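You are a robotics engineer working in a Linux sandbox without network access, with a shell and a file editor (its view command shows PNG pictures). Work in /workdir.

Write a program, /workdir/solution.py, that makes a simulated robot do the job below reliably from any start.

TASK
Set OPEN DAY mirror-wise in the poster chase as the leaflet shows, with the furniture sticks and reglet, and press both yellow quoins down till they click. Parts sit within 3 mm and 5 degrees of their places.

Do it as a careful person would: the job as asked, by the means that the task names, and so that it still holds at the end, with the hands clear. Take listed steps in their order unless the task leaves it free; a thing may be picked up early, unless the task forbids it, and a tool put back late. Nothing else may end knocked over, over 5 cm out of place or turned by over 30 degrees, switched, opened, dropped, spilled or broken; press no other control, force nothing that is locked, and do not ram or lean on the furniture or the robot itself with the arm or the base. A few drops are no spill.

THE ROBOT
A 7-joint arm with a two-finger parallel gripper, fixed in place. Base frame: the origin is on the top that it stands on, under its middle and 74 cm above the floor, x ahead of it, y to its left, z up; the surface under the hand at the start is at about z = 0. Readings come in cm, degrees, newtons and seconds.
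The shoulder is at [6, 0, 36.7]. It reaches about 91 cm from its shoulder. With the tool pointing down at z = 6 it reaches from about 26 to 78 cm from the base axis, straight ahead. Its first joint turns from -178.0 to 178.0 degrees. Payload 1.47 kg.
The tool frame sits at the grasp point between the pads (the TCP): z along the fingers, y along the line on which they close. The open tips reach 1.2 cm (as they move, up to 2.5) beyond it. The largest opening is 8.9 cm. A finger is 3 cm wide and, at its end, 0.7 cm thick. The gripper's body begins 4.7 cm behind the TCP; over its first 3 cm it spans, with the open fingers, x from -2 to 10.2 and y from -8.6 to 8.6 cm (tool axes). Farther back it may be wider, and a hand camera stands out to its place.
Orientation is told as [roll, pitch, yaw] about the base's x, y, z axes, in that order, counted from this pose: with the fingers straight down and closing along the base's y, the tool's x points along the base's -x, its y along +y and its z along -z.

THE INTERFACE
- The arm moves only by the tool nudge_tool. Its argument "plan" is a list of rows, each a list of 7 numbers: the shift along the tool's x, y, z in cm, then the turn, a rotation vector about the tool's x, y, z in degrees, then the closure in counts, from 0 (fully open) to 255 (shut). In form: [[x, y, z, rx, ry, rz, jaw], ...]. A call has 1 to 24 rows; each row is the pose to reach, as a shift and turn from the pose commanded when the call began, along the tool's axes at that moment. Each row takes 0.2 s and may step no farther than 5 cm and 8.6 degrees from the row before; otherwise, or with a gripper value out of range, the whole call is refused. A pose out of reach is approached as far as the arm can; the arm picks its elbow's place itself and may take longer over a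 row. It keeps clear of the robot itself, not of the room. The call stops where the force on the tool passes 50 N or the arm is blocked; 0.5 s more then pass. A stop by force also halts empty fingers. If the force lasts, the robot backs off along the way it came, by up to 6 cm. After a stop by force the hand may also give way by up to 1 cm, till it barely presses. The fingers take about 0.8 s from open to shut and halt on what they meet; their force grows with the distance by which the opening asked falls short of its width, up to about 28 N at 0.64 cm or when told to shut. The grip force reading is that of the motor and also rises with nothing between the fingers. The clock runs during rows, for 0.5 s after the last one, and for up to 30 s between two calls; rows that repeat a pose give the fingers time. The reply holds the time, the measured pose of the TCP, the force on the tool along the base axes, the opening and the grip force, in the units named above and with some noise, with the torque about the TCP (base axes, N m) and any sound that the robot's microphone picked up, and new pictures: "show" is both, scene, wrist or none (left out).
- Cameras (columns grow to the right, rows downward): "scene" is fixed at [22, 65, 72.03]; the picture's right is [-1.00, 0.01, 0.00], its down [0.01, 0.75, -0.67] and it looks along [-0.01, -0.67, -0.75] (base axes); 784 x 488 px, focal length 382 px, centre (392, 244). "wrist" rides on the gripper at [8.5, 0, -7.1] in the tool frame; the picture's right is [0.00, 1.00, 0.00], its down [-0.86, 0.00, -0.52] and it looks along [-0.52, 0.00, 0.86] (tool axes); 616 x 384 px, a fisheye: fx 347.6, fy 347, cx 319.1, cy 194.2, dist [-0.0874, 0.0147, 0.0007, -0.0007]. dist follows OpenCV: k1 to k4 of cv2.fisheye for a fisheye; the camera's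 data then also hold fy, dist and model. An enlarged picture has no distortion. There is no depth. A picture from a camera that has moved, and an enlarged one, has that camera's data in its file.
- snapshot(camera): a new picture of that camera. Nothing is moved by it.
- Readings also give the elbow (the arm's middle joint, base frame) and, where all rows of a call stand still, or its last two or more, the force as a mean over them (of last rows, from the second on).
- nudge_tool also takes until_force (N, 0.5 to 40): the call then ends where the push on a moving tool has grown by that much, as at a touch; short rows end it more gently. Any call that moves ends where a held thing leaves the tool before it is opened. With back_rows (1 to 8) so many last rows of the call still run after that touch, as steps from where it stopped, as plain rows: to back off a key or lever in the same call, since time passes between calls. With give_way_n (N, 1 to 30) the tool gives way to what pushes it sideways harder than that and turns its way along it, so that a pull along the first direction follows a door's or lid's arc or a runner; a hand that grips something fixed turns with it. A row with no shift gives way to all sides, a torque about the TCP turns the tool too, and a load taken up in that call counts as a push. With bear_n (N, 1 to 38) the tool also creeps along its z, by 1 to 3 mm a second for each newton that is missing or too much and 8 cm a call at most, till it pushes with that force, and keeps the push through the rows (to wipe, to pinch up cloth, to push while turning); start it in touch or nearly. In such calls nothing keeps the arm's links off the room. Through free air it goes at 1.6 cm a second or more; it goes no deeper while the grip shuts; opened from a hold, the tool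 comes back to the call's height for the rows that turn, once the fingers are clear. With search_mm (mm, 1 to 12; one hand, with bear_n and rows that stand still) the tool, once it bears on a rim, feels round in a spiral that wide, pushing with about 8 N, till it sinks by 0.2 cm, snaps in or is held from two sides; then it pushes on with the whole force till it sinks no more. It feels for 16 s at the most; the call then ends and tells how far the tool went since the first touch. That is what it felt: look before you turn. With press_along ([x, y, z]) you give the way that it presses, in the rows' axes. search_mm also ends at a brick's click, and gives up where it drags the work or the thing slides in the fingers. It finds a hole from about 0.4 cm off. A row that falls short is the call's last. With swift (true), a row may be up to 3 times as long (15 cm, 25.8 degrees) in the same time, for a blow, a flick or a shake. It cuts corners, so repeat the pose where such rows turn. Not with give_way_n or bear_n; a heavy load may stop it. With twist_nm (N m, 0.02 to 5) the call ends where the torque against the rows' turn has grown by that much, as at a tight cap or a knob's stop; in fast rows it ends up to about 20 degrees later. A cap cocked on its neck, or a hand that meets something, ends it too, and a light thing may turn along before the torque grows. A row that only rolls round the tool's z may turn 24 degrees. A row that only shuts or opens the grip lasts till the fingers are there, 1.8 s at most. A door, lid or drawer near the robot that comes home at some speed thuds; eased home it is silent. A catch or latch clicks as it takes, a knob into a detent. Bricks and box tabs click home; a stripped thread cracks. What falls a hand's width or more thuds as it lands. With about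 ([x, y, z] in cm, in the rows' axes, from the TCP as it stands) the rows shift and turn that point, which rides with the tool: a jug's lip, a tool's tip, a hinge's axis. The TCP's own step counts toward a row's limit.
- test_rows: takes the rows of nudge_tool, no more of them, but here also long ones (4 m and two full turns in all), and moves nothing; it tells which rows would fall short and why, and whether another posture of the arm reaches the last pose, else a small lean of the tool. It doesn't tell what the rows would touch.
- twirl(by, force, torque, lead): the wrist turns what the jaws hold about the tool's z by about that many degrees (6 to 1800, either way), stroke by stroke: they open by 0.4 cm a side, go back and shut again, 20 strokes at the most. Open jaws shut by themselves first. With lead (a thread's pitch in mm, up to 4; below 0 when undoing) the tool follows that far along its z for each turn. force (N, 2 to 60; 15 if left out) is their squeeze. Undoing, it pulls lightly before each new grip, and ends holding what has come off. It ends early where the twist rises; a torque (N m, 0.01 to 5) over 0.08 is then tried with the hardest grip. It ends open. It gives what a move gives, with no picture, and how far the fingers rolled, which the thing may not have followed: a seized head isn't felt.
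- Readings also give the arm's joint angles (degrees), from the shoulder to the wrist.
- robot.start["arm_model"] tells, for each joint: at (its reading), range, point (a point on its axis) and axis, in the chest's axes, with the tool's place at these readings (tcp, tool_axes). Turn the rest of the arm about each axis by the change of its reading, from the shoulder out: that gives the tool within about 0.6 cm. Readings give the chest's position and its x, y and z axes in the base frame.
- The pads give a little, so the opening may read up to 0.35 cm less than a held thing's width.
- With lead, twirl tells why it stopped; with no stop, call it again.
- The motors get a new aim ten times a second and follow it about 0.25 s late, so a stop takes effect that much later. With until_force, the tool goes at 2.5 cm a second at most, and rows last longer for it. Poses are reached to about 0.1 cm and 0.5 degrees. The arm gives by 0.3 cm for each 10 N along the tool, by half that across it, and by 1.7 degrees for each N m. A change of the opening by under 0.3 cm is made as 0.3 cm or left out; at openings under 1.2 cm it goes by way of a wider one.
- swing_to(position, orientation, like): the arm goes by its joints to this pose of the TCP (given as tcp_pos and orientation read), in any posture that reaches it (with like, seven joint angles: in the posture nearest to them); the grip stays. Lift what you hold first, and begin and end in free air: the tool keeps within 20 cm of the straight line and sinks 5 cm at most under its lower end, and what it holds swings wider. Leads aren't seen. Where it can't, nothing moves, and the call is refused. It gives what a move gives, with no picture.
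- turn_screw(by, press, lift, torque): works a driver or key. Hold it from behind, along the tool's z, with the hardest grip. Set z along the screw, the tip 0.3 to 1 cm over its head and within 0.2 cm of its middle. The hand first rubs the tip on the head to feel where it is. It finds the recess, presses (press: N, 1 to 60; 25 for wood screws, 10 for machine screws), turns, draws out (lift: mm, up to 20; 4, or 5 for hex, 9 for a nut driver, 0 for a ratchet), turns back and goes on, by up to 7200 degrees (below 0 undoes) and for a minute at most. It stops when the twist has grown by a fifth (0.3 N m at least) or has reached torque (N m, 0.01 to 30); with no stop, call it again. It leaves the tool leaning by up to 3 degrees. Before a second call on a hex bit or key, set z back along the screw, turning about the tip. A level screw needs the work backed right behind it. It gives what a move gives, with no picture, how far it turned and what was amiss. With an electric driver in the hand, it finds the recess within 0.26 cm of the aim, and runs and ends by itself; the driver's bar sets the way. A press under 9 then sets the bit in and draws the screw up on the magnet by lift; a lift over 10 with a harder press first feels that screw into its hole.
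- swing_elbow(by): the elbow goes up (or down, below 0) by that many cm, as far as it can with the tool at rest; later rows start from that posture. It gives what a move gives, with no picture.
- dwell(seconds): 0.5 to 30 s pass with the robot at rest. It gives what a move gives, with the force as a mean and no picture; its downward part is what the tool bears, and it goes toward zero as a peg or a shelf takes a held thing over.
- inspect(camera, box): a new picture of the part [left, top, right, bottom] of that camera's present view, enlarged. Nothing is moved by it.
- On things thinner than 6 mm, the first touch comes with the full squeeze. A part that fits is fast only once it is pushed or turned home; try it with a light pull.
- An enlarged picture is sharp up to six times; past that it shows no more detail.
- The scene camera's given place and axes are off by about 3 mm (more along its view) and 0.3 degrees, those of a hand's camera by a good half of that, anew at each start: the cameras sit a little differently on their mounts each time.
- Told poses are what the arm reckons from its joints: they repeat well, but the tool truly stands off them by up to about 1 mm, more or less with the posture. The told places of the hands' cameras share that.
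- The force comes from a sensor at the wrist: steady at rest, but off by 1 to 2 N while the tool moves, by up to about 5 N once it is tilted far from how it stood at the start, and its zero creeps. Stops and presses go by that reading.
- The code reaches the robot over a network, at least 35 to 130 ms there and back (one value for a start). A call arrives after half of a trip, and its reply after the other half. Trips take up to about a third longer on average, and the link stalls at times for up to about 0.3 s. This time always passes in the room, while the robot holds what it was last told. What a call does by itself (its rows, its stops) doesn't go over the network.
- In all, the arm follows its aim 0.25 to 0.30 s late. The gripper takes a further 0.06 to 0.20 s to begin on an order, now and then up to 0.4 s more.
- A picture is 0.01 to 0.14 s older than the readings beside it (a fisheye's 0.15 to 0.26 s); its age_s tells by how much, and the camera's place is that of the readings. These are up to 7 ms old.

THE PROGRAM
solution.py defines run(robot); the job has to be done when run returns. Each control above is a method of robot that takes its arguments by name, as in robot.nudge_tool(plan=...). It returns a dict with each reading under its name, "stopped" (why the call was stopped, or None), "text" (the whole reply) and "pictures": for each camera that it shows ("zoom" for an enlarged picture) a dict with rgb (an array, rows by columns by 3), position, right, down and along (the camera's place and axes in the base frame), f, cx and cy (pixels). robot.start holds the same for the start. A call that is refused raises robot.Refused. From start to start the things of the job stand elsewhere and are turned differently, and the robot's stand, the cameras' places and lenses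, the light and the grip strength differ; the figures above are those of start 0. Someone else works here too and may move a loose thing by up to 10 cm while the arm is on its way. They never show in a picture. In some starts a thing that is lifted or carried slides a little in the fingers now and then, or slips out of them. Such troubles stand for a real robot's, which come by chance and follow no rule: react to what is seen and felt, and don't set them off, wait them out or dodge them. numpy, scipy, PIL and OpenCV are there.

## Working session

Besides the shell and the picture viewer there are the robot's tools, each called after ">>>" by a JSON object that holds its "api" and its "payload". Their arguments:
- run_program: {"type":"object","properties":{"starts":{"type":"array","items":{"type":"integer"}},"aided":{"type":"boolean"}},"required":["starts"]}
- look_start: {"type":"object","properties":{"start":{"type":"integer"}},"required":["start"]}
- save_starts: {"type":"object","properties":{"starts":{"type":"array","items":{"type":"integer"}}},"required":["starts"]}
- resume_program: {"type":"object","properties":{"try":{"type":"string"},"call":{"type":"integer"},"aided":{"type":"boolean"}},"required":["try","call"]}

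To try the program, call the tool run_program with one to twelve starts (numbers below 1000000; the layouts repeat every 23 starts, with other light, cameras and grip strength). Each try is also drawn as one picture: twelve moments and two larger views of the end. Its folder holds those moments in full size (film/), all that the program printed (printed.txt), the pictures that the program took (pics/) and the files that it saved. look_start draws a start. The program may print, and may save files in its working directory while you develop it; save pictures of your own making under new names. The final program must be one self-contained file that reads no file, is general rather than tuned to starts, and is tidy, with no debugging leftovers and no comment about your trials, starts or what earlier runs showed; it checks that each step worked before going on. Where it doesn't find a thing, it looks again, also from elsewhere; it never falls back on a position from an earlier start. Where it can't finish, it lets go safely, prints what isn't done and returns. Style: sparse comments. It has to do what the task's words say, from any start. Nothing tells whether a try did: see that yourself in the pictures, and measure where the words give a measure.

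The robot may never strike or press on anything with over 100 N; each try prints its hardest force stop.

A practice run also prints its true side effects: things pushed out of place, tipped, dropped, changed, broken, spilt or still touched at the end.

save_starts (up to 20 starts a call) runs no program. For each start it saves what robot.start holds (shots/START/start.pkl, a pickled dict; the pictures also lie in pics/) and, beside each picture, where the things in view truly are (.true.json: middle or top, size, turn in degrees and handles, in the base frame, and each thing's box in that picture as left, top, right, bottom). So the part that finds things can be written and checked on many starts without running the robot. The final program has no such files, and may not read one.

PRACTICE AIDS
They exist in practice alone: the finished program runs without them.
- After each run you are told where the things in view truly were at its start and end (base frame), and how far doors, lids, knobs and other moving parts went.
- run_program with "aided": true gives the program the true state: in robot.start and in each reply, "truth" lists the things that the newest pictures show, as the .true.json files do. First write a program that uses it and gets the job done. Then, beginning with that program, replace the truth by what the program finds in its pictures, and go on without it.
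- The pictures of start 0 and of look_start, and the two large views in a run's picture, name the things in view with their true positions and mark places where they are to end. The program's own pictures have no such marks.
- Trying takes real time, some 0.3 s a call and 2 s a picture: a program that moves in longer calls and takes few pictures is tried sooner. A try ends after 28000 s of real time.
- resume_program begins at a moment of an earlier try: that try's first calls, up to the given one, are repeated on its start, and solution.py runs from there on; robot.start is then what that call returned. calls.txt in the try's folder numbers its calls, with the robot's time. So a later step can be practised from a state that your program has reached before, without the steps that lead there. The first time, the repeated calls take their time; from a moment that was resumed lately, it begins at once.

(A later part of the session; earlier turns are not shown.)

```bash
cd /workdir && cat src/1_model.py src/3_arm.py
```

```text
"""Sets OPEN DAY mirror-wise in the poster chase and locks it with the two quoins.

Lengths are in cm, angles in degrees, poses are 4 x 4 matrices.
"""
import functools
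import heapq
import itertools
from contextlib import suppress
from dataclasses import dataclass, replace

import cv2
import numpy as np
from numpy.linalg import inv, norm
from scipy.spatial import ConvexHull
from scipy.spatial.transform import Rotation

# The chase's frame: origin under its middle, y toward HEAD, x toward the short quoin.
INNER = (8.25, 7.85)
OUTER = (10.45, 10.05)
FLOOR, RIM = 0.4, 2.0
RED_MARKS = ((-4.4, 1.4, -8.7, -8.2), (8.6, 9.1, -2.1, 2.1))

LEAFLET_WIDTH, LEAFLET_HEIGHT, LEAFLET_LEAN = 42.0, 30.6, 30.0
LETTER_DEPTH, LETTER_HEIGHT, RELIEF = 5.1, 2.3, 0.25

# Each block's width and its raised glyph as seen from above, in tenths of a mm.
GLYPHS = {
    'O': (3.71, '20,-239 58,-230 88,-213 114,-190 136,-161 152,-124 164,-82 171,-28 171,28 164,82 152,124 136,161 '
                '114,190 88,213 58,230 20,239 -20,239 -58,230 -88,213 -114,190 -136,161 -152,124 -164,82 -171,28 '
                '-171,-28 -164,-82 -152,-124 -136,-161 -114,-190 -88,-213 -58,-230 -20,-239 | -13,-163 -47,-149 '
                '-76,-116 -94,-65 -100,0 -94,65 -76,116 -47,149 -13,163 13,163 47,149 76,116 94,65 100,0 94,-65 '
                '76,-116 47,-149 13,-163'),
    'P': (3.21, '144,-238 144,238 -27,239 -70,230 -96,215 -113,200 -132,171 -146,112 -146,74 -140,29 -128,-1 '
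                '-102,-38 -62,-63 -32,-70 73,-70 73,-238 | -61,37 -71,71 -69,116 -58,138 -38,156 -17,162 73,162 '
                '73,8 -21,8 -43,17'),
    'E': (2.91, '130,-237 130,238 -121,238 -121,161 63,161 63,41 -106,41 -106,-35 63,-35 63,-162 -130,-162 '
                '-130,-237'),
    'N': (3.60, '164,-237 164,237 77,237 -96,-124 -96,237 -164,237 -164,-237 -73,-237 96,119 96,-237'),
    'D': (4.21, '-38,-232 10,-238 195,-238 195,238 10,238 -39,231 -76,218 -111,199 -139,176 -164,142 -182,101 '
                '-192,60 -196,0 -192,-60 -182,-101 -164,-142 -139,-176 -111,-199 -76,-218 | -46,-141 -69,-119 '
                '-89,-86 -103,-24 -103,24 -89,86 -69,119 -46,141 -20,155 20,162 104,162 104,-162 20,-162 -20,-155'),
    'A': (4.71, '-220,-237 -130,-237 -86,-116 86,-116 130,-237 220,-237 56,238 -56,238 | -64,-38 0,161 64,-38'),
    'Y': (4.51, '-47,-237 47,-237 47,-42 208,238 113,238 0,42 -113,238 -208,238 -47,-42'),
    'B': (3.41, '-66,-234 -38,-238 154,-238 154,238 -40,238 -68,230 -92,218 -121,187 -136,135 -131,75 -110,36 '
                '-78,12 -119,-8 -140,-32 -152,-60 -156,-116 -152,-150 -135,-186 -96,-222 | -59,82 -62,116 -56,140 '
                '-44,155 -12,165 82,165 82,46 -14,46 -48,62 | -80,-122 -82,-82 -73,-56 -57,-40 -23,-30 82,-30 '
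                '82,-166 -21,-166 -46,-161 -68,-146'),
    'V': (4.01, '40,-237 183,237 103,237 0,-148 -103,237 -183,237 -40,-237'),
}


class Trouble(Exception):
    """A step did not work and has to be looked at and tried again."""


def shift(x=0.0, y=0.0, z=0.0):
    pose = np.eye(4)
    pose[:3, 3] = x, y, z
    return pose


def raised(pose, height):
    return shift(z=height) @ pose


def turn(axis, angle):
    i, j = {'x': (1, 2), 'y': (2, 0), 'z': (0, 1)}[axis]
    c, s = np.cos(np.radians(angle)), np.sin(np.radians(angle))
    pose = np.eye(4)
    pose[i, i], pose[i, j], pose[j, i], pose[j, j] = c, -s, s, c
    return pose


def twist(six):
    pose = shift(*six[:3])
    pose[:3, :3] = cv2.Rodrigues(np.radians(np.asarray(six[3:], float)))[0]
    return pose


def untwist(pose):
    return np.r_[pose[:3, 3], Rotation.from_matrix(pose[:3, :3]).as_rotvec(degrees=True)]


def apply(pose, points):
    return np.asarray(points, float) @ pose[:3, :3].T + pose[:3, 3]


def unit(v):
    return v / (norm(v, axis=-1, keepdims=True) + 1e-12)


def wrap(angle):
    return (angle + 180.0) % 360.0 - 180.0


def bearing(v):
    return np.degrees(np.arctan2(v[1], v[0]))


def tilt(pose):
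    return np.degrees(np.arccos(np.clip(pose[2, 2], -1, 1)))


def apart(a, b):
    return norm(a[:2, 3] - b[:2, 3])


def at_height(points, z):
    points = np.asarray(points, float)
    return np.concatenate([points[..., :2], np.full(points.shape[:-1] + (1,), float(z))], -1)


def pointing(heading, lean=0.0, roll=0.0):
    """The tool pointing down with its camera toward heading; lean tips the fingers that way."""
    return turn('z', heading) @ turn('x', 180) @ turn('y', lean) @ turn('x', roll)


@dataclass
class Box:
    pose: np.ndarray
    half: np.ndarray

    @classmethod
    def between(cls, low, high, frame=np.eye(4)):
        low, high = np.array(low, float), np.array(high, float)
        return cls(frame @ shift(*(low + high) / 2), abs(high - low) / 2)

    def grown(self, margin):
        return Box(self.pose, self.half + margin)

    def corners(self):
        return apply(self.pose, np.array(list(itertools.product((-1, 1), repeat=3))) * self.half)

    def skin(self, spacing):
        axes = [np.linspace(-h, h, int(np.ceil(2 * h / spacing)) + 1) for h in self.half]
        grid = np.stack(np.meshgrid(*axes), -1).reshape(-1, 3)
        return apply(self.pose, grid[(abs(grid) > self.half - 1e-6).any(1)])

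    def local(self, points):
        return (points - self.pose[:3, 3]) @ self.pose[:3, :3]

    def distance(self, points):
        d = abs(self.local(points)) - self.half
        return norm(np.maximum(d, 0), axis=-1) + np.minimum(d.max(-1), 0)

    def hides(self, eye, points):
        start = self.local(eye)
        ray = self.local(points) - start + 1e-9
        a, b = (-self.half - start) / ray, (self.half - start) / ray
        enter, leave = np.minimum(a, b).max(-1), np.maximum(a, b).min(-1)
        return (enter < leave) & (leave > 0) & (enter < 1 - 0.15 / norm(ray, axis=-1))


class Shape:
    """A convex part, centred, with z up as it stands in the forme and x along its line."""

    def __init__(self, name, kind, colour, size, corners=None, glyph=()):
        self.name, self.kind, self.colour, self.glyph = name, kind, colour, glyph
        self.size = np.array(size, float)
        self.corners = Box(np.eye(4), self.size / 2).corners() if corners is None else np.array(corners)
        self.top = self.corners[:, 2].max()
        self.radius = norm(self.size) / 2
        self.alike = [np.eye(4)]
        if kind != 'letter' or name in 'ON':
            self.alike.append(turn('z', 180))
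        if kind == 'stick':
            rolls = range(0, 360, 90 if size[1] == size[2] else 180)
            self.alike = [a @ turn('x', roll) for a in self.alike for roll in rolls]

        hull = ConvexHull(self.corners)
        rows = []
        for i, j in itertools.combinations(range(len(hull.simplices)), 2):
            shared = np.intersect1d(hull.simplices[i], hull.simplices[j])
            faces = hull.equations[[i, j], :3]
            if len(shared) == 2 and faces[0] @ faces[1] < 0.9999:
                a, b = self.corners[shared]
                rows += [(p, unit(b - a), *faces) for p in along(a, b)]
        self.edges = np.array(rows).transpose(1, 0, 2)
        rows = [(p, unit(b - a)) for loop in glyph for a, b in zip(loop, np.roll(loop, -1, 0)) for p in along(a, b)]
        self.strokes = np.array(rows).reshape(-1, 2, 3).transpose(1, 0, 2)

    def resting(self, attitude, x, y, ground=0.0):
        return shift(x, y, ground + abs(attitude[2, :3]) @ self.size / 2) @ attitude

    def usual_rests(self):
        return [turn('x', 90), np.eye(4)] if self.kind == 'quoin' else [np.eye(4)]

    def tumbled_rests(self):
        if self.kind == 'letter':
            return [turn('x', 90), turn('x', -90), turn('y', 90), turn('y', -90), turn('x', 180)]
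        if self.kind == 'quoin':
            return [turn('x', 180)]
        return [turn('x', 90)] if self.size[1] != self.size[2] else []

    def leans(self):
        if self.kind == 'stick':
            return [turn('y', angle) for angle in (0, 9, 20)]
        angles = (-50, -25, 25, 50) if self.kind == 'letter' else (-25, 25)
        return [np.eye(4)] + [turn(axis, angle) for axis in 'xy' for angle in angles]


def along(a, b, most=18):
    length = norm(b - a)
    count = min(most, int(np.ceil(length / 0.28))) if length > 0.2 else 0
    inset = min(0.2, length / 2)
    return [a + unit(b - a) * s for s in np.linspace(inset, length - inset, count)]


def letter_shape(name):
    width, text = GLYPHS[name]
    half = np.array([width, LETTER_DEPTH, LETTER_HEIGHT]) / 2
    loops = [np.array([pair.split(',') for pair in loop.split()], float) / 100 for loop in text.split('|')]
    body = Box.between(-half, half - [0, 0, RELIEF]).corners()
    return Shape(name, 'letter', 'wood', 2 * half, body, [at_height(loop, half[2]) for loop in loops])


def quoin_shape(name, length):
    rings = ((-1.05, 0.22), (-0.15, 0.0), (0.98, 0.0), (1.05, 0.07))
    corners = [(sx * (length / 2 - inset), sy * (0.65 - inset), z)
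               for z, inset in rings for sx in (-1, 1) for sy in (-1, 1)]
    return Shape(name, 'quoin', 'yellow', (length, 1.3, 2.1), corners)


SHAPES = {shape.name: shape for shape in [
    *map(letter_shape, GLYPHS),
    Shape('short stick', 'stick', 'wood', (13.5, 1.6, 1.6)),
    Shape('long stick', 'stick', 'wood', (15.6, 1.6, 1.6)),
    Shape('reglet', 'stick', 'red', (13.5, 0.8, 1.6)),
    quoin_shape('long quoin', 5.8),
    quoin_shape('short quoin', 4.2),
]}


@dataclass(eq=False)
class Part:
    shape: Shape
    pose: np.ndarray

    def box(self):
        return Box(self.pose, self.shape.size / 2)


def chase_walls(chase):
    (a, b), (c, d) = INNER, OUTER
    spans = ((-c, -d, -a, d), (a, -d, c, d), (-c, -d, c, -b), (-c, b, c, d),
             (-5.0, -b, -4.5, -7.07), (1.5, -b, 2.0, -7.07), (7.47, -2.7, a, -2.2), (7.47, 2.2, a, 2.7))
    return [Box.between((x0, y0, 0), (x1, y1, RIM), chase) for x0, y0, x1, y1 in spans]


def leaflet_boxes(leaflet):
    """The leaning board and its stand; the frame lies at the board's foot with y to the back."""
    half = LEAFLET_WIDTH / 2
    return [Box.between((-half, 0, 0), (half, 1, LEAFLET_HEIGHT), leaflet @ turn('x', -LEAFLET_LEAN)),
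            Box.between((-half, 7, 0), (half, 19.5, 13), leaflet),
            Box.between((-half, 0.5, 0), (half, 19.5, 1), leaflet)]


ROBOT_STAND = [Box.between((-14, -14, 7), (14, 21, 10))] + [
    Box.between((-11, -4.6, 0), (11, 4.6, 7), turn('z', a)) for a in (0, 45, 90, 135)]

OPENINGS = (0.0, 0.79, 1.69, 3.28, 5.08, 6.8, 8.89)
WIDE = OPENINGS[-1]
FINGER, FINGER_HALF_WIDTH = 0.7, 1.5


def jaw_counts(opening):
    return int(round(np.interp(opening, OPENINGS, (255, 230, 205, 160, 110, 60, 0))))


def tip_reach(opening):
    """How far the fingertips stand beyond the TCP."""
    return float(np.interp(opening, OPENINGS, (2.44, 2.49, 2.51, 2.47, 2.28, 1.93, 1.22)))


def finger_boxes(opening, hand=np.eye(4)):
    """Blade, rib and knuckle of each finger."""
    y, tip = opening / 2, tip_reach(opening)
    spans = ((FINGER_HALF_WIDTH, FINGER, 0, 4.0), (0.9, 1.35, 0.8, 4.0), (1.4, 2.0, 4.0, 5.5), (1.4, 4.2, 5.3, 7.0))
    return [Box.between((-x, side * y, tip - back), (x, side * (y + thick), tip - front), hand)
            for side in (-1, 1) for x, thick, front, back in spans]


HAND_BODY = [Box.between(*span) for span in (
    ((-3.8, -5, -18), (3.8, 5, -7.7)), ((-5.3, -3, -12.3), (-3, 3, -7.8)),
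    ((6.8, -3, -10.3), (10.3, 3, -6.4)), ((3, -3, -17), (9, 3, -8.5)))]
HAND_LENGTH, WRIST_OFFSET, STRETCH = 24.7, 7.6, 64.3


class Linkage:
    """The arm's geometry, for judging reach and the room that its links need."""

    def __init__(self, start, hand):
        model = start['arm_model']
        self.at, self.limits, self.hand = np.array(model['at']), np.array(model['range']), hand
        self.points, self.axes = np.array(model['point']) + start['chest position'], unit(np.array(model['axis']))
        self.shoulder = self.points[1]

    def forward(self, joints):
        pose, points, axes = np.eye(4), [], []
        for point, axis, angle in zip(self.points, self.axes, np.radians(joints - self.at)):
            points.append(pose[:3, :3] @ point + pose[:3, 3])
            axes.append(pose[:3, :3] @ axis)
            link = np.eye(4)
            link[:3, :3] = cv2.Rodrigues(axis * angle)[0]
            link[:3, 3] = point - link[:3, :3] @ point
            pose = pose @ link
        return pose @ self.hand, np.array(points), np.array(axes)

    def azimuth(self, point):
        return bearing(point[:2] - self.shoulder[:2])

    def stretch(self, hand):
        heel = apply(hand, [0, 0, -HAND_LENGTH]) - self.shoulder
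        return np.hypot(heel @ hand[:3, 2], norm(heel @ hand[:3, :2]) - WRIST_OFFSET)

    def inverse(self, hand):
        """Joint angles with the elbow up, or None."""
        if self.stretch(hand) > STRETCH:
            return None
        side = self.azimuth(apply(hand, [0, 0, -HAND_LENGTH]))
        joints = np.array([side, 20, 0, 130, 0, 45, wrap(side - heading_of(hand))])
        scale = np.array([1, 1, 1, 0.4, 0.4, 0.4])
        for count in range(30):
            pose, points, axes = self.forward(joints)
            spin = np.degrees(cv2.Rodrigues(hand[:3, :3] @ pose[:3, :3].T)[0].ravel())
            miss = np.r_[hand[:3, 3] - pose[:3, 3], spin] * scale
            if norm(miss) < 0.1 and count > 1:
                inside = (joints > self.limits[:, 0] + 3) & (joints < self.limits[:, 1] - 3)
                return joints if inside.all() and abs(joints[6]) < 160 else None
            jacobian = (np.c_[np.radians(np.cross(axes, pose[:3, 3] - points)), axes] * scale).T
            relax = -joints * (0, 0, 0.3, 0, 0.03, 0, 0) * (count < 12)
            step = relax + jacobian.T @ np.linalg.solve(jacobian @ jacobian.T + 1e-4 * np.eye(6), miss - jacobian @ relax)
            joints = np.clip(joints + step / max(1, abs(step).max() / 25), *self.limits.T)
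        return None

    def spheres(self, joints):
        hand, points, _ = self.forward(joints)
        centres = np.r_[apply(hand, [(0, 0, -20), (0, 0, -HAND_LENGTH)]), np.linspace(points[5], points[3], 7)]
        return centres, np.r_[5.5, 6.0, np.full(7, 7.5)]


def sweep(first, last):
    return np.linspace(first, last, 3 + int((abs(last - first) / (2.5, 2.5, 3, 3, 5, 5, 8)).max()))[1:-1]


def heading_of(hand):
    return wrap(bearing(hand[:, 1]) + 90)


def strain(joints):
    """How awkward a posture is: a swung or folded elbow, a twisted or bent-back wrist."""
    return (((joints[[2, 4, 6]] / (45, 90, 120)) ** 2).sum()
            + max(0, -28 - joints[1]) / 6 + max(0, joints[3] - 168) / 8 + max(0, -30 - joints[5]) / 20)


def clearance(points, hand, opening, held=None, spheres=None, margin=0.6):
    """The room left between the hand, with what it holds and the arm, and the points or the table."""
    spread = 6 + 0.3 * opening
    fingers = finger_boxes(opening)
    boxes = fingers + HAND_BODY + [Box.between((-2.1, -spread, -9.5), (2.1, spread, -4.7))]
    margins = np.array([margin / 6 if i < len(fingers) else margin for i in range(len(boxes))])
    middles = np.array([box.pose[:3, 3] for box in boxes])
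    halves = np.array([box.half for box in boxes]) + margins[:, None]
    local = apply(inv(hand), points)
    local = local[(abs(local - (0, 0, -6)) < (16, 12, 15)).all(1)]
    gaps = [(abs(local[:, None] - middles) - halves).max(-1).min(initial=3.0),
            (apply(hand, middles)[:, 2] - halves @ abs(hand[2, :3])).min()]
    if held is not None:
        gaps += [held.distance(local).min(initial=3.0), apply(hand, held.corners())[:, 2].min()]
    if spheres is not None:
        centres, radii = spheres[0], spheres[1] + margin - 0.6
        near = points[points[:, 2] > (centres[:, 2] - radii).min() - 3]
        gaps += [(norm(near[:, None] - centres, axis=-1) - radii).min(initial=3.0), (centres[:, 2] - radii).min()]
    return min(gaps)


def steps_between(start, goal, step, angle=8.0):
    change = untwist(inv(start) @ goal)
    count = max(1, int(np.ceil(max(norm(change[:3]) / step, norm(change[3:]) / angle))))
    return [start @ twist(change * k / count) for k in range(1, count + 1)]


class Router:
    """Finds clear ways for the arm, as poses between which it goes by its joints."""

    def __init__(self, arm, points, held):
        self.arm, self.links, self.points, self.held = arm, arm.links, points, held

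    def room(self, joints):
        hand = self.links.forward(joints)[0]
        return clearance(self.points, hand, self.arm.opening, self.held, self.links.spheres(joints))

    def passable(self, first, last):
        """Whether the arm keeps about as clear between two postures as it is in them."""
        least = min(self.room(first), self.room(last), 1.3) - 0.3
        return abs(last - first)[:6].max() < 70 and all(self.room(joints) > least for joints in sweep(first, last))

    def waypoints(self, start, goal):
        """Poses along the direct way, and higher, nearer to the robot or farther from it."""
        direct = [self.links.forward(joints)[0] for joints in np.linspace(self.arm.joints, self.links.inverse(goal), 5)]
        for pose, height in zip([start, *direct[1:-1], goal], np.linspace(start[2, 3], goal[2, 3], 5)):
            outward = pose[:2, 3] - self.links.shoulder[:2]
            for out in (0, -10, 10, 36 - norm(outward), 48 - norm(outward)):
                for z in (height + 1.5, height + 5, height + 11, max(height + 16, 38)):
                    yield shift(*out * unit(outward), z - pose[2, 3]) @ pose

    def route(self, goal, refused=()):
        if self.links.inverse(goal) is None:
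            raise Trouble('a place is out of reach')
        poses = [self.arm.aim, goal] + [pose for pose in self.waypoints(self.arm.aim, goal)
                                        if all(norm(pose - other) > 4 for other in refused)]
        weighted = np.array(poses) * (6, 6, 6, 1) * [[1], [1], [1.8], [0]]
        lengths = norm(weighted[:, None] - weighted, axis=(2, 3))

        @functools.cache
        def posture(i):
            joints = self.links.inverse(poses[i]) if i else self.arm.joints
            return joints if i < 2 or joints is not None and self.room(joints) > 1 and joints[1] > -40 else None

        queue, reached = [(0.0, 0.0, (0,))], set()
        while queue:
            _, spent, way = heapq.heappop(queue)
            here = way[-1]
            if here in reached or posture(here) is None or here and not self.passable(posture(way[-2]), posture(here)):
                continue
            if here == 1:
                return [poses[i] for i in way[1:]]
            reached.add(here)
            for there, cost in enumerate(spent + lengths[here] + 5):
                heapq.heappush(queue, (cost + lengths[there, 1] + 5 * (there != 1), cost, way + (there,)))
        raise Trouble('no clear way for the arm')


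class Arm:
    """Moves the hand through poses in the base frame and takes pictures with its camera."""

    def __init__(self, robot):
        self.robot, self.camera, self.clicked = robot, Camera(), False
        self.read(robot.start)
        self.aim, self.jaw = self.pose, jaw_counts(self.opening)
        self.links = Linkage(robot.start, self.pose)
        self.lens = View(robot.start['pictures']['wrist'], self.camera, self.pose, self.opening)

    def read(self, reply):
        self.reply, self.opening, self.joints = reply, reply['gripper_width'], np.array(reply['joint angles'])
        self.clicked |= any(sound in str(reply.get('heard')) for sound in ('click', 'snap'))
        roll, pitch, yaw = reply['orientation']
        attitude = turn('z', yaw) @ turn('y', pitch) @ turn('x', roll) @ turn('y', 180)
        self.pose = raised(shift(*reply['tcp_pos']) @ attitude, -self.camera.level)

    def set_level(self, height):
        """Counts heights from this one from now on."""
        self.camera.level += height
        self.pose, self.aim = raised(self.pose, -height), raised(self.aim, -height)

    def send(self, poses, **options):
        """Runs one call. Rows count from the commanded pose, so that is tracked apart from the measured one."""
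        before = self.aim
        rows = [[*map(float, untwist(inv(before) @ pose)), self.jaw] for pose in poses]
        self.read(self.robot.nudge_tool(plan=rows, **options))
        self.aim = poses[-1]
        if self.reply['stopped']:
            way = [pose for a, b in zip([before] + poses, poses) for pose in steps_between(a, b, 0.02, 0.2)]
            self.aim = min([before] + way, key=lambda pose: norm((pose - self.pose) * (5, 5, 5, 1)))
        miss = untwist(inv(self.aim) @ self.pose)
        astray = norm(miss[:3]) > 0.45 or norm(miss[3:]) > 1.6
        self.aim = self.pose if astray else self.aim @ twist(miss * (0.1 if options else 0.3))
        return self.reply['stopped'] or ('the hand fell short' if astray and not options else None)

    def move(self, *goals, step=4.0):
        poses = [pose for a, b in zip((self.aim,) + goals, goals) for pose in steps_between(a, b, step)]
        poses += poses[-1:]
        for chunk in np.array_split(poses, int(np.ceil(len(poses) / 21))):
            reason = self.send(list(chunk))
            if reason:
                raise Trouble(reason)

    def feel(self, goal, force=5.0, step=0.3):
        """Moves slowly toward goal till something pushes back; returns the way that was left."""
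        poses = steps_between(self.aim, goal, step, 1.0)
        for chunk in np.array_split(poses, int(np.ceil(len(poses) / 24))):
            reason = self.send(list(chunk), until_force=force)
            if reason and 'force' not in reason:
                raise Trouble(reason)
            if reason:
                return norm(goal[:3, 3] - self.aim[:3, 3]) + 1e-3
        return 0.0

    def grip(self, opening):
        if self.jaw != jaw_counts(opening):
            self.jaw = jaw_counts(opening)
            self.send([self.aim])

    def swing(self, goal):
        """Goes by the joints, always to the same posture: the arm's own error changes with it."""
        angles = Rotation.from_matrix((goal @ turn('y', 180))[:3, :3]).as_euler('xyz', degrees=True)
        try:
            self.read(self.robot.swing_to(position=raised(goal, self.camera.level)[:3, 3].tolist(),
                                          orientation=angles.tolist(), like=self.links.inverse(goal).tolist()))
        except self.robot.Refused:
            return False
        self.aim = self.pose if self.reply['stopped'] else goal
        if self.reply['stopped']:
            raise Trouble(self.reply['stopped'])
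        return True

    def follow(self, goal):
        """Takes the way of a swing in rows, which leaves the elbow to the arm."""
        self.move(*[self.links.forward(joints)[0] for joints in sweep(self.joints, self.links.inverse(goal))], goal)

    def settle(self):
        self.read(self.robot.dwell(seconds=1.0))
        if norm(self.pose - self.aim) > 0.15:
            self.aim = self.pose

    def snapshot(self):
        return View(self.robot.snapshot(camera='wrist')['pictures']['wrist'], self.camera, self.pose, self.opening)

    def zoom(self, points):
        """An enlarged picture that just holds the points, as far as they are in view."""
        pixels = self.lens.project(apply(self.lens.hand @ inv(self.pose), points))
        size = np.array([self.lens.width, self.lens.height])
        low, high = np.clip(pixels.min(0), 0, size - 90), np.clip(pixels.max(0), 90, size)
        half = np.maximum((high - low) / 2 + 4, 45)
        box = np.r_[np.maximum((low + high) / 2 - half, 0), np.minimum((low + high) / 2 + half, size)]
        reply = self.robot.inspect(camera='wrist', box=[int(edge) for edge in box])
        return View(reply['pictures']['zoom'], self.camera, self.pose, self.opening)
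```

```bash
cd /workdir && cat src/2_vision.py
```

```text
class Camera:
    """What has been learnt about the hand camera's seat and colour cast, and the table's true level."""

    def __init__(self):
        self.mount, self.level = np.eye(4), 0.0
        self.gains = np.ones(3, np.float32)


class View:
    def __init__(self, picture, camera, hand, opening):
        self.picture, self.camera, self.hand, self.opening = picture, camera, hand, opening
        self.told = raised(shift(*picture['position']), -camera.level)
        self.told[:3, :3] = np.array([picture['right'], picture['down'], picture['along']]).T
        self.height, self.width = picture['rgb'].shape[:2]
        self.cache = {}

    @property
    def eye(self):
        return (self.told @ self.camera.mount)[:3, 3]

    def project(self, points, mount=None):
        pic = self.picture
        pose = self.told @ (self.camera.mount if mount is None else mount)
        d = (np.asarray(points, float) - pose[:3, 3]) @ pose[:3, :3]
        if pic.get('model') == 'fisheye':
            r = np.hypot(d[..., 0], d[..., 1]) + 1e-12
            angle = np.minimum(np.arctan2(r, d[..., 2]), 1.5)
            scale = angle * np.polyval([*pic['dist'][::-1], 1], angle ** 2) / r
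        else:
            scale = 1 / np.maximum(d[..., 2], 0.5)
        return d[..., :2] * scale[..., None] * (pic['f'], pic.get('fy', pic['f'])) + (pic['cx'], pic['cy'])

    def channel(self, name):
        key = name, self.camera.gains.tobytes()
        if key not in self.cache:
            self.cache[key] = self.clear_of_fingers() if name == 'clear' else colour_channel(self.rgb(), name)
        return self.cache[key]

    def rgb(self):
        key = self.camera.gains.tobytes()
        if key not in self.cache:
            self.cache[key] = cv2.GaussianBlur(self.picture['rgb'].astype(np.float32), (0, 0), 0.7) * self.camera.gains
        return self.cache[key]

    def clear_of_fingers(self):
        mask = np.zeros((self.height, self.width), np.float32)
        mask[3:-3, 3:-3] = 1
        for box in finger_boxes(self.opening, self.hand):
            pixels = self.project(box.grown(0.08).skin(2.0))
            cv2.fillConvexPoly(mask, cv2.convexHull(np.clip(pixels, -2e4, 2e4).astype(np.int32)), 0)
        if self.picture.get('model') == 'fisheye':
            y, x = np.mgrid[:self.height, :self.width]
            mask[np.hypot(x - self.picture['cx'], y - self.picture['cy']) > 0.94 * self.picture['f']] = 0
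        return mask

    def sees(self, points, screens=()):
        seen = sample(self.channel('clear'), self.project(points)) > 0.99
        for box in screens:
            seen[seen] = ~box.hides(self.eye, points[seen])
        return seen


def sample(image, pixels):
    grid = np.clip(pixels - 0.5, -9, 3e4).astype(np.float32)
    flat = grid.ndim == 2
    if grid.size == 0:
        return np.zeros(grid.shape[:-1], np.float32)
    values = cv2.remap(image, grid[None] if flat else grid, None, cv2.INTER_LINEAR)
    return values[0] if flat else values


def colour_channel(rgb, name):
    if name in ('dark', 'light'):
        return (0.5 if name == 'light' else -0.5) * np.log(rgb.mean(-1) + 60)
    i, j = {'wood': (0, 2), 'red': (0, 1), 'yellow': (1, 2)}[name]
    return (rgb[..., i] - rgb[..., j]) / (rgb[..., i] + rgb[..., j] + 40)


def colour_masks(rgb, step):
    """Tells the parts' colours apart in a raster of this step; glyphs are far less vivid than the wood beside them."""
    vivid = rgb[..., 0] - rgb[..., 2]
    side = int(1.6 / step)
    warm = (colour_channel(rgb, 'wood') > 0.15) & (vivid > 0.38 * cv2.dilate(vivid, np.ones((side, side))))
    red = warm & (colour_channel(rgb, 'red') > 0.19) & (colour_channel(rgb, 'red') > 1.5 * colour_channel(rgb, 'yellow'))
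    yellow = warm & (colour_channel(rgb, 'yellow') > 0.3) & (colour_channel(rgb, 'yellow') > 2.2 * colour_channel(rgb, 'red'))
    return {'wood': warm & ~red & ~yellow, 'red': red, 'yellow': yellow, 'any': warm}


def disc(radius):
    return cv2.getStructuringElement(cv2.MORPH_ELLIPSE, (2 * int(round(radius)) + 1,) * 2)


class Grid:
    """A level raster in the base frame, with rows along y."""

    def __init__(self, low, high, z, step):
        self.low, self.z, self.step = np.array(low[:2], float), z, step
        x, y = np.meshgrid(np.arange(low[0], high[0], step), np.arange(low[1], high[1], step))
        self.points = np.stack([x, y, np.full_like(x, z)], -1)
        self.shape = x.shape

    @classmethod
    def around(cls, middle, radius, z, step):
        radius = np.ceil(radius / step) * step
        return cls(np.array(middle[:2]) - radius, np.array(middle[:2]) + radius + step / 2, z, step)

    def cells(self, points):
        return (np.asarray(points)[..., :2] - self.low) / self.step

    def polygon(self, points):
        return np.round(self.cells(points) * 16).astype(np.int32)

    def fill(self, points):
        mask = np.zeros(self.shape, np.uint8)
        return cv2.fillConvexPoly(mask, cv2.convexHull(self.polygon(points)), 1, shift=4)

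    def picture(self, view):
        rgb = view.rgb()
        pixels_a_cell = view.picture['f'] * self.step / norm(view.eye - self.points.mean((0, 1)))
        if pixels_a_cell > 3:
            rgb = cv2.GaussianBlur(rgb, (0, 0), 0.25 * pixels_a_cell)
        return sample(rgb, view.project(self.points))

    def mosaic(self, views, screens=()):
        """The median colour of each cell over the views that see it, and how many do."""
        seen = np.array([view.sees(self.points, screens) for view in views])
        stack = np.sort(np.where(seen[..., None], [self.picture(view) for view in views], np.float32(999)), 0)
        count = seen.sum(0)
        middle = [np.take_along_axis(stack, np.maximum(i, 0)[None, ..., None], 0)[0]
                  for i in ((count - 1) // 2, count // 2)]
        return np.where(count[..., None] > 0, (middle[0] + middle[1]) / 2, 0).astype(np.float32), count


def outline(shape, eye):
    """The edges that show from eye, as (channel, points, directions, outward normals)."""
    points, directions, one, other = shape.edges
    sight = unit(eye - points)
    rim = ((sight * one).sum(1) > 0) != ((sight * other).sum(1) > 0)
    groups = [(shape.colour, points[rim], directions[rim], unit(one + other)[rim])]
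    if shape.glyph and eye[2] > shape.size[2]:
        points, directions = shape.strokes
        into_glyph = np.cross([0, 0, 1], directions)
        facing = ((eye - points) * into_glyph).sum(1) < 0
        points = points - np.outer(facing, [0, 0, RELIEF])
        behind = eye + (points - eye) * ((eye[2] - shape.top) / (eye[2] - points[:, 2]))[:, None]
        keep = (abs(behind - 0.15 * into_glyph)[:, :2] < shape.size[:2] / 2 - 0.05).all(1)
        name, rim_points, rim_directions, normals = groups[0]
        over = eye + (rim_points - eye) * ((eye[2] - shape.size[2] / 2) / (eye[2] - rim_points[:, 2]))[:, None]
        loop = shape.glyph[0][:, :2].astype(np.float32)
        bare = np.array([cv2.pointPolygonTest(loop, (float(x), float(y)), True) < -0.12 for x, y, _ in over])
        groups = [(name, rim_points[bare], rim_directions[bare], normals[bare]),
                  ('light', points[keep], directions[keep], into_glyph[keep])]
    return groups


def rectangle_edges(x0, x1, y0, y1, z, inset=0.0):
    corners = np.array([(x0, y0, z), (x1, y0, z), (x1, y1, z), (x0, y1, z)])
    rows = [(p, unit(b - a), np.cross(unit(b - a), [0, 0, 1]))
            for a, b in zip(corners, np.roll(corners, -1, 0))
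            for p in along(a + inset * unit(b - a), b - inset * unit(b - a), 24)]
    return np.array(rows).transpose(1, 0, 2)


CHASE_MARKS = np.concatenate([rectangle_edges(*mark, RIM + 0.02) for mark in RED_MARKS], 1)
CHASE_OUTSIDE = rectangle_edges(-OUTER[0], OUTER[0], -OUTER[1], OUTER[1], RIM - 0.05, 0.8)
CHASE_FLOOR = rectangle_edges(-INNER[0], INNER[0], -INNER[1], INNER[1], FLOOR, 0.6)


def chase_outline(eye):
    points, _, normals = CHASE_OUTSIDE
    far = ((eye - points) * normals).sum(1) < 0
    points, directions, normals = CHASE_FLOOR
    shown = ((eye - points) * normals).sum(1) < 0
    return [('red', *CHASE_MARKS), ('dark', *CHASE_OUTSIDE[:, far]),
            ('dark', points[shown], directions[shown], -normals[shown])]


def find_edges(view, edges_from, pose, reach, screens):
    """For each model edge point in sight: the nearby pixel where its channel falls off outward."""
    found = []
    for name, points, directions, normals in edges_from(apply(inv(pose), view.eye)):
        seen = view.sees(apply(pose, points), screens)
        points, directions, normals = points[seen], directions[seen], normals[seen]
        if not len(points):
            continue
        world = apply(pose, points)
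        pixels = view.project(world)
        tangent = unit(view.project(apply(pose, points + 0.01 * directions)) - pixels)
        outward = tangent[:, ::-1] * (1, -1)
        outward *= np.sign(((view.project(apply(pose, points + 0.01 * normals)) - pixels) * outward).sum(1))[:, None]
        size = norm(world - view.eye, axis=1) / view.picture['f']
        stride = max(0.5, 0.012 / size.mean())
        span = int(max(reach / size.mean(), 2.5) / stride) + 1
        steps = np.arange(-span - 4, span + 5) * stride
        lines = pixels[:, None] + outward[:, None] * steps[:, None]
        profile = np.mean([sample(view.channel(name), lines + tangent[:, None] * k * stride)
                           for k in (-6, -3, 0, 3, 6)], 0)
        fall = cv2.filter2D(profile, -1, np.float32([[1, 2, 3, 2, 0, -2, -3, -2, -1]]) / 8)
        fall *= cv2.erode(sample(view.channel('clear'), lines), np.ones((1, 9))) > 0.99
        fall, steps = fall[:, 4:-4], steps[4:-4]
        best = (fall * (1 - 0.3 * (steps / steps[-1]) ** 2))[:, 1:-1].argmax(1) + 1
        before, peak, after = (fall[np.arange(len(best)), best + k] for k in (-1, 0, 1))
        good = (peak > 0.035) & (peak >= before) & (peak >= after)
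        offset = steps[best] + stride * np.clip(0.5 * (before - after) / (before - 2 * peak + after - 1e-9), -1, 1)
        found.append((points, pixels + outward * offset[:, None], outward * size[:, None], good))
    return [np.concatenate(column) for column in zip(*found)]


def solve(misses, start, spread, noise):
    """Robust least squares, with each unknown expected within its spread of zero."""
    x = start.copy()
    for _ in range(4):
        r = misses(x)
        slope = np.stack([(misses(x + 1e-3 * spread * e) - r) / 1e-3 for e in np.eye(len(x))], 1)
        weighted = slope.T / (1 + (r / noise) ** 2) / max(noise, 0.06) ** 2
        x -= spread * np.linalg.solve(weighted @ slope + np.eye(len(x)), weighted @ r + x / spread)
    return x


LYING = (1.0, 1.0, 0.01, 0.02, 0.02, 10.0)
LOOSE = (1.0, 1.0, 0.5, 10.0, 10.0, 10.0)


def fit(views, edges_from, pose, spread=LYING, reaches=(0.4, 0.2, 0.1), screens=(), axes=np.eye(4)):
    """Moves a model onto its edges; returns the pose and the share of its edges that agree."""
    frame = axes.copy()
    frame[:3, 3] = pose[:3, 3]
    rest = inv(frame) @ pose
    x, share = np.zeros(6), 0.0
    for reach in reaches:
        matches = [(view, find_edges(view, edges_from, frame @ twist(x) @ rest, reach, screens)) for view in views]
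        matches = [(view, match) for view, match in matches if match]
        if sum(match[3].sum() for _, match in matches) < 8:
            return pose, 0.0

        def misses(six):
            moved = frame @ twist(six) @ rest
            return np.concatenate([((view.project(apply(moved, points)) - pixels) * outward).sum(1)[good]
                                   for view, (points, pixels, outward, good) in matches])

        x = solve(misses, x, np.array(spread), reach / 4)
        share = (abs(misses(x)) < 0.06).sum() / sum(len(match[3]) for _, match in matches)
    return frame @ twist(x) @ rest, share


def fit_part(views, shape, pose, **options):
    return fit(views, lambda eye: outline(shape, eye), pose, **options)


def calibrate(camera, views, chase):
    """Finds the camera's true seat and the chase's pose from views of the chase from several sides."""
    x, share = np.zeros(12), 0.0
    spread = np.array([1, 1, 0.01, 0.01, 0.01, 5, 0.1, 0.1, 0.15, 0.06, 0.06, 0.06])
    for reach in (0.7, 0.35, 0.15, 0.08):
        pose = chase @ twist(x[:6])
        matches = [(view, find_edges(view, chase_outline, pose, reach, chase_walls(pose))) for view in views]
        matches = [(view, match) for view, match in matches if match]
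        if not matches:
            break

        def misses(values):
            moved, mount = chase @ twist(values[:6]), twist(values[6:])
            return np.concatenate([((view.project(apply(moved, points), mount) - pixels) * outward).sum(1)[good]
                                   for view, (points, pixels, outward, good) in matches])

        x = solve(misses, x, spread, reach / 3)
        camera.mount = twist(x[6:])
        share = (abs(misses(x)) < 0.06).sum() / sum(len(match[3]) for _, match in matches)
    return chase @ twist(x[:6]), share


def stencil(shape, pose, eye, grid):
    """The part cast from eye onto the grid: 1 where its colour shows, -1 on its glyph, less round it."""
    def cast(points):
        ray = apply(pose, points) - eye
        return eye + ray * ((grid.z - eye[2]) / ray[:, 2:])

    body = grid.fill(cast(shape.corners))
    image = 1.6 * body.astype(np.float32) - 0.6 * cv2.dilate(body, disc(0.45 / grid.step)).astype(np.float32)
    if shape.glyph and apply(inv(pose), eye)[2] > shape.size[2]:
        for drop in (0, RELIEF):
            cv2.fillPoly(image, [grid.polygon(cast(loop - (0, 0, drop))) for loop in shape.glyph], -1, shift=4)
    return image


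def evidence(view, grid, screens, known=()):
    """For each colour: 1 where it shows, -1 where it does not, 0 where the view is blocked or a known part has it."""
    seen, expected = view.sees(grid.points, screens), np.zeros(grid.shape, np.uint8)
    for part in known:
        expected |= stencil(part.shape, part.pose, view.eye, grid) > 0
    news = cv2.dilate(expected, disc(1)) == 0
    return {name: np.where(seen, np.where(mask, news, -1), 0).astype(np.float32)
            for name, mask in colour_masks(grid.picture(view), grid.step).items()}


def likeness(view, shape, pose, screens=()):
    corners = Box(pose, shape.size / 2).corners()
    grid = Grid(corners.min(0) - 1.6, corners.max(0) + 1.6, pose[2, 3], 0.09 if shape.kind == 'stick' else 0.06)
    model = stencil(shape, pose, view.eye, grid)
    seen = (model != 0) & (cv2.morphologyEx(model, cv2.MORPH_GRADIENT, disc(1)) == 0)
    seen[seen] = view.sees(grid.points[seen], screens)
    colour = colour_masks(grid.picture(view), grid.step)[shape.colour]
    return (model * (2.0 * colour - 1))[seen].sum() / max(abs(model[seen]).sum(), 0.6 * abs(model).sum())


def judge(view, shape, pose, screens, **options):
    pose, share = fit_part([view], shape, pose, screens=screens, **options)
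    # A short part's outline fits well inside its long twin's, so the long one gets the benefit of the doubt.
    return 0.7 * likeness(view, shape, pose, screens) + 0.3 * share + 0.05 * shape.name.startswith('long'), shape, pose


def recognise(view, spot, radius, guesses, screens=(), ground=0.0):
    """Tries (shape, rest) guesses within radius of spot; returns (score, shape, pose), the best first."""
    rough = match_stencils(view, spot, radius, guesses, screens, ground)
    return sorted((judge(view, shape, pose, screens) for _, shape, pose in rough[:6]), key=lambda t: -t[0])


def match_stencils(view, spot, radius, guesses, screens, ground, known=()):
    step, z = 0.15, ground + 1.2
    fields, rough = {}, []
    for shape, rest in guesses:
        span = np.ceil(shape.radius + 1.5)
        if span not in fields:
            grid = Grid.around(spot, radius + span, z, step)
            fields[span] = Grid.around(spot, span, z, step), grid, evidence(view, grid, screens, known)
        window, grid, field = fields[span]
        if (field[shape.colour] > 0).sum() * step ** 2 < 2:
            continue
        half_turn = any(np.allclose(turn('z', 180) @ rest, rest @ alike) for alike in shape.alike)
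        tries = []
        for yaw in np.arange(0, 180 if half_turn else 360, 3 if shape.kind == 'stick' else 7.5):
            pose = shape.resting(turn('z', yaw) @ rest, spot[0], spot[1], ground)
            model = stencil(shape, pose, view.eye, window)
            _, score, _, cell = cv2.minMaxLoc(cv2.matchTemplate(field[shape.colour], model, cv2.TM_CCORR))
            tries.append((score / abs(model).sum(), yaw, shift(*grid.low + step * np.array(cell) - window.low) @ pose))
        best = max(tries, key=lambda t: t[0])
        rough.append((best[0], shape, best[2]))
        if not half_turn:
            other = max((t for t in tries if abs(wrap(t[1] - best[1])) > 120), key=lambda t: t[0])
            rough.append((other[0], shape, other[2]))
    return sorted(rough, key=lambda t: -t[0])


def patches(grid, mask):
    """The middles of those patches in the mask that are about as large as a part."""
    mask = cv2.morphologyEx(mask.astype(np.uint8), cv2.MORPH_CLOSE, disc(0.6 / grid.step))
    _, _, stats, centres = cv2.connectedComponentsWithStats(cv2.morphologyEx(mask, cv2.MORPH_OPEN, disc(0.17 / grid.step)))
    areas = stats[:, cv2.CC_STAT_AREA] * grid.step ** 2
    return [at_height(grid.low + centre * grid.step, grid.z)
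            for centre, area in zip(centres[1:], areas[1:]) if 3 < area < 250]


def chase_guesses(views, grid, screens):
    """Likely poses of the chase: a dark frame with two red marks."""
    rgb, count = grid.mosaic(views, screens)
    grey = (count > 0) & (abs(colour_channel(rgb, 'wood')) < 0.12)
    if not grey.any():
        return []
    dark = colour_channel(rgb, 'dark')
    usual = np.median(dark[grey])
    dark = np.clip(np.where(grey, dark - usual, 0), -0.15, 0.3).astype(np.float32)
    red = np.clip(colour_channel(rgb, 'red') - 1.5 * abs(colour_channel(rgb, 'yellow')) - 0.05, 0, 0.15)
    window = Grid.around((0, 0), 17, RIM, grid.step)
    tries = []
    for yaw in range(0, 360, 3):
        x, y, _ = np.moveaxis(apply(turn('z', -yaw), window.points), -1, 0)
        out = np.maximum(abs(x) - OUTER[0], abs(y) - OUTER[1])
        frame, beside = (out < 0) & (out > -2.2), ((out > 0.8) & (out < 2)) | ((out < -3) & (out > -4))
        marks = sum((x > a) & (x < b) & (y > c) & (y < d) for a, b, c, d in RED_MARKS)
        score = sum(cv2.matchTemplate(image, model.astype(np.float32), cv2.TM_CCORR) for image, model in
                    ((dark, frame / frame.sum() - beside / beside.sum()), (red, marks / marks.sum())))
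        _, best, _, cell = cv2.minMaxLoc(score)
        tries.append((best, shift(*grid.low + grid.step * np.array(cell) - window.low) @ turn('z', yaw)))
    return [pose for _, pose in sorted(tries, key=lambda t: -t[0])[:3]]


def balance_colours(camera, views):
    """Sets the gains so that the table top is neutral; returns its brightness."""
    grid = Grid((15, -60), (80, 60), 0.0, 1.0)
    brightness = 120.0
    for tolerance in (0.13, 0.06, 0.04):
        rgb, _ = grid.mosaic(views, ROBOT_STAND)
        light = rgb.mean(-1)
        table = (abs(colour_channel(rgb, 'wood')) < tolerance) & (light > 55) & (light < 185)
        if table.any():
            colour = np.median(rgb[table] / light[table, None], 0)
            camera.gains = (camera.gains / colour).astype(np.float32)
            brightness = np.median(light[table])
    return brightness


def paper_rays(view):
    """Sight lines through the view, and for each 1 if it meets a large white sheet, else -1."""
    y, x = np.mgrid[-0.65:0.65:0.005, -1.3:1.3:0.005]
    rays = np.stack([x, y, np.ones_like(x)], -1) @ view.told[:3, :3].T
    rgb, clear = sample(view.rgb(), view.project(view.eye + rays)), view.sees(view.eye + rays)
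    light, tint = rgb.mean(-1), colour_channel(rgb, 'wood')
    table = np.median(np.r_[light[clear & (abs(tint) < 0.03) & (light > 45)], 120])
    white = clear & (light > 1.25 * table) & (abs(tint - 0.07) < 0.07)
    loops, _ = cv2.findContours(cv2.morphologyEx(white.astype(np.uint8), cv2.MORPH_CLOSE, disc(1)),
                                cv2.RETR_EXTERNAL, cv2.CHAIN_APPROX_SIMPLE)
    paper = np.full(light.shape, -1, np.float32)
    for loop in loops:
        if cv2.contourArea(loop) > 2500:
            cv2.fillConvexPoly(paper, cv2.convexHull(loop), 1)
    rays, paper = (field[::6, ::6][clear[::6, ::6]] for field in (rays, paper))
    return np.tile(view.eye, (len(rays), 1)), unit(rays), paper


def find_leaflet(views):
    """The pose of the leaning board whose outline best covers the white in all views, or None."""
    eyes, rays, votes = (np.concatenate(column).astype(np.float32) for column in zip(*map(paper_rays, views)))

    def trials(yaw, depths):
        axes = (turn('z', yaw) @ turn('x', -LEAFLET_LEAN))[:3, :3].astype(np.float32)
        (ex, ey, ez), (rx, ry, rz) = (eyes @ axes).T, (rays @ axes).T
        ahead = ry > 0.1
        ex, ey, ez, rx, ry, rz, weights = (column[ahead] for column in (ex, ey, ez, rx, ry, rz, votes))
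        for depth in depths:
            _, plane, foot = apply(turn('x', LEAFLET_LEAN), [0, depth, 0])
            way = (plane - ey) / ry
            across, up = ex + way * rx, ez + way * rz - foot
            hit = (way > 0) & (up > 0) & (up < LEAFLET_HEIGHT) & (abs(across) < 120)
            strips = np.bincount((2 * across[hit] + 240).astype(int), weights[hit], 480)
            sums = np.convolve(strips, np.ones(int(2 * LEAFLET_WIDTH)), 'same')
            yield sums.max(), yaw, depth, sums.argmax() / 2 - 120

    best = max(t for yaw in range(0, 360, 8) for t in trials(yaw, range(-60, 91, 4)))
    for step in (1.0, 0.3):
        steps = step * np.arange(-5, 6)
        best = max(t for yaw in best[1] + 1.5 * steps for t in trials(yaw, best[2] + steps))
    score, yaw, depth, across = best
    return turn('z', yaw) @ shift(across, depth) if score > 150 else None


class TableMap:
    """Where the table is, where it is bare, and where something part-coloured lies on it."""

    def __init__(self, views, brightness, screens):
        self.grid = grid = Grid((-30, -100), (110, 100), 1.0, 0.4)
        rgb, count = grid.mosaic(views, screens)
        light = rgb.mean(-1) / brightness
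        grey = (abs(colour_channel(rgb, 'wood')) < 0.045) & (light > 0.5) & (light < 1.45)
        grey = cv2.morphologyEx(grey.astype(np.uint8), cv2.MORPH_OPEN, disc(2))
        _, labels, stats, _ = cv2.connectedComponentsWithStats(cv2.dilate(grey, disc(4)))
        if len(stats) < 2:
            raise Trouble('the table is not in sight')
        self.bare = (labels == 1 + stats[1:, cv2.CC_STAT_AREA].argmax()) & (grey > 0)
        frames = [turn('z', yaw) for yaw in np.arange(0, 90, 0.5)]
        bounds = [np.percentile(apply(frame, grid.points[self.bare][::3])[:, :2], (0.7, 99.3), axis=0) for frame in frames]
        best = np.argmin([np.prod(high - low) for low, high in bounds])
        squared = apply(frames[best], grid.points)[..., :2]
        self.inland = np.minimum(squared - bounds[best][0], bounds[best][1] - squared).min(-1).astype(np.float32)
        self.warm = (colour_channel(rgb, 'wood') > 0.14) & (self.inland > 1.0) & (light > 0.4)
        self.covered = ~self.bare & (self.inland > 1.0) & (count > 0)

    def margin(self, points):
        """How far points lie from the table's edge."""
        return sample(self.inland, self.grid.cells(points) + 0.5)

    def near(self, boxes, margin):
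        mask = np.zeros(self.grid.shape, np.uint8)
        for box in boxes:
            mask |= self.grid.fill(box.corners())
        return cv2.dilate(mask, disc(margin / self.grid.step)) > 0

    def strangers(self, known):
        """Tall boxes round whatever else stands on the table, such as ink tins."""
        rest = cv2.morphologyEx((self.covered & ~self.near(known, 3.0)).astype(np.uint8), cv2.MORPH_OPEN, disc(6))
        count, labels = cv2.connectedComponents(rest)
        boxes = []
        for blob in (labels == label for label in range(1, count)):
            if self.warm[blob].mean() < 0.45 and blob.sum() * self.grid.step ** 2 > 45:
                centre, size, angle = cv2.minAreaRect(self.grid.points[blob][:, :2].astype(np.float32))
                boxes.append(Box(shift(*centre, 5) @ turn('z', angle), np.r_[size, 10] / 2))
        return boxes
```

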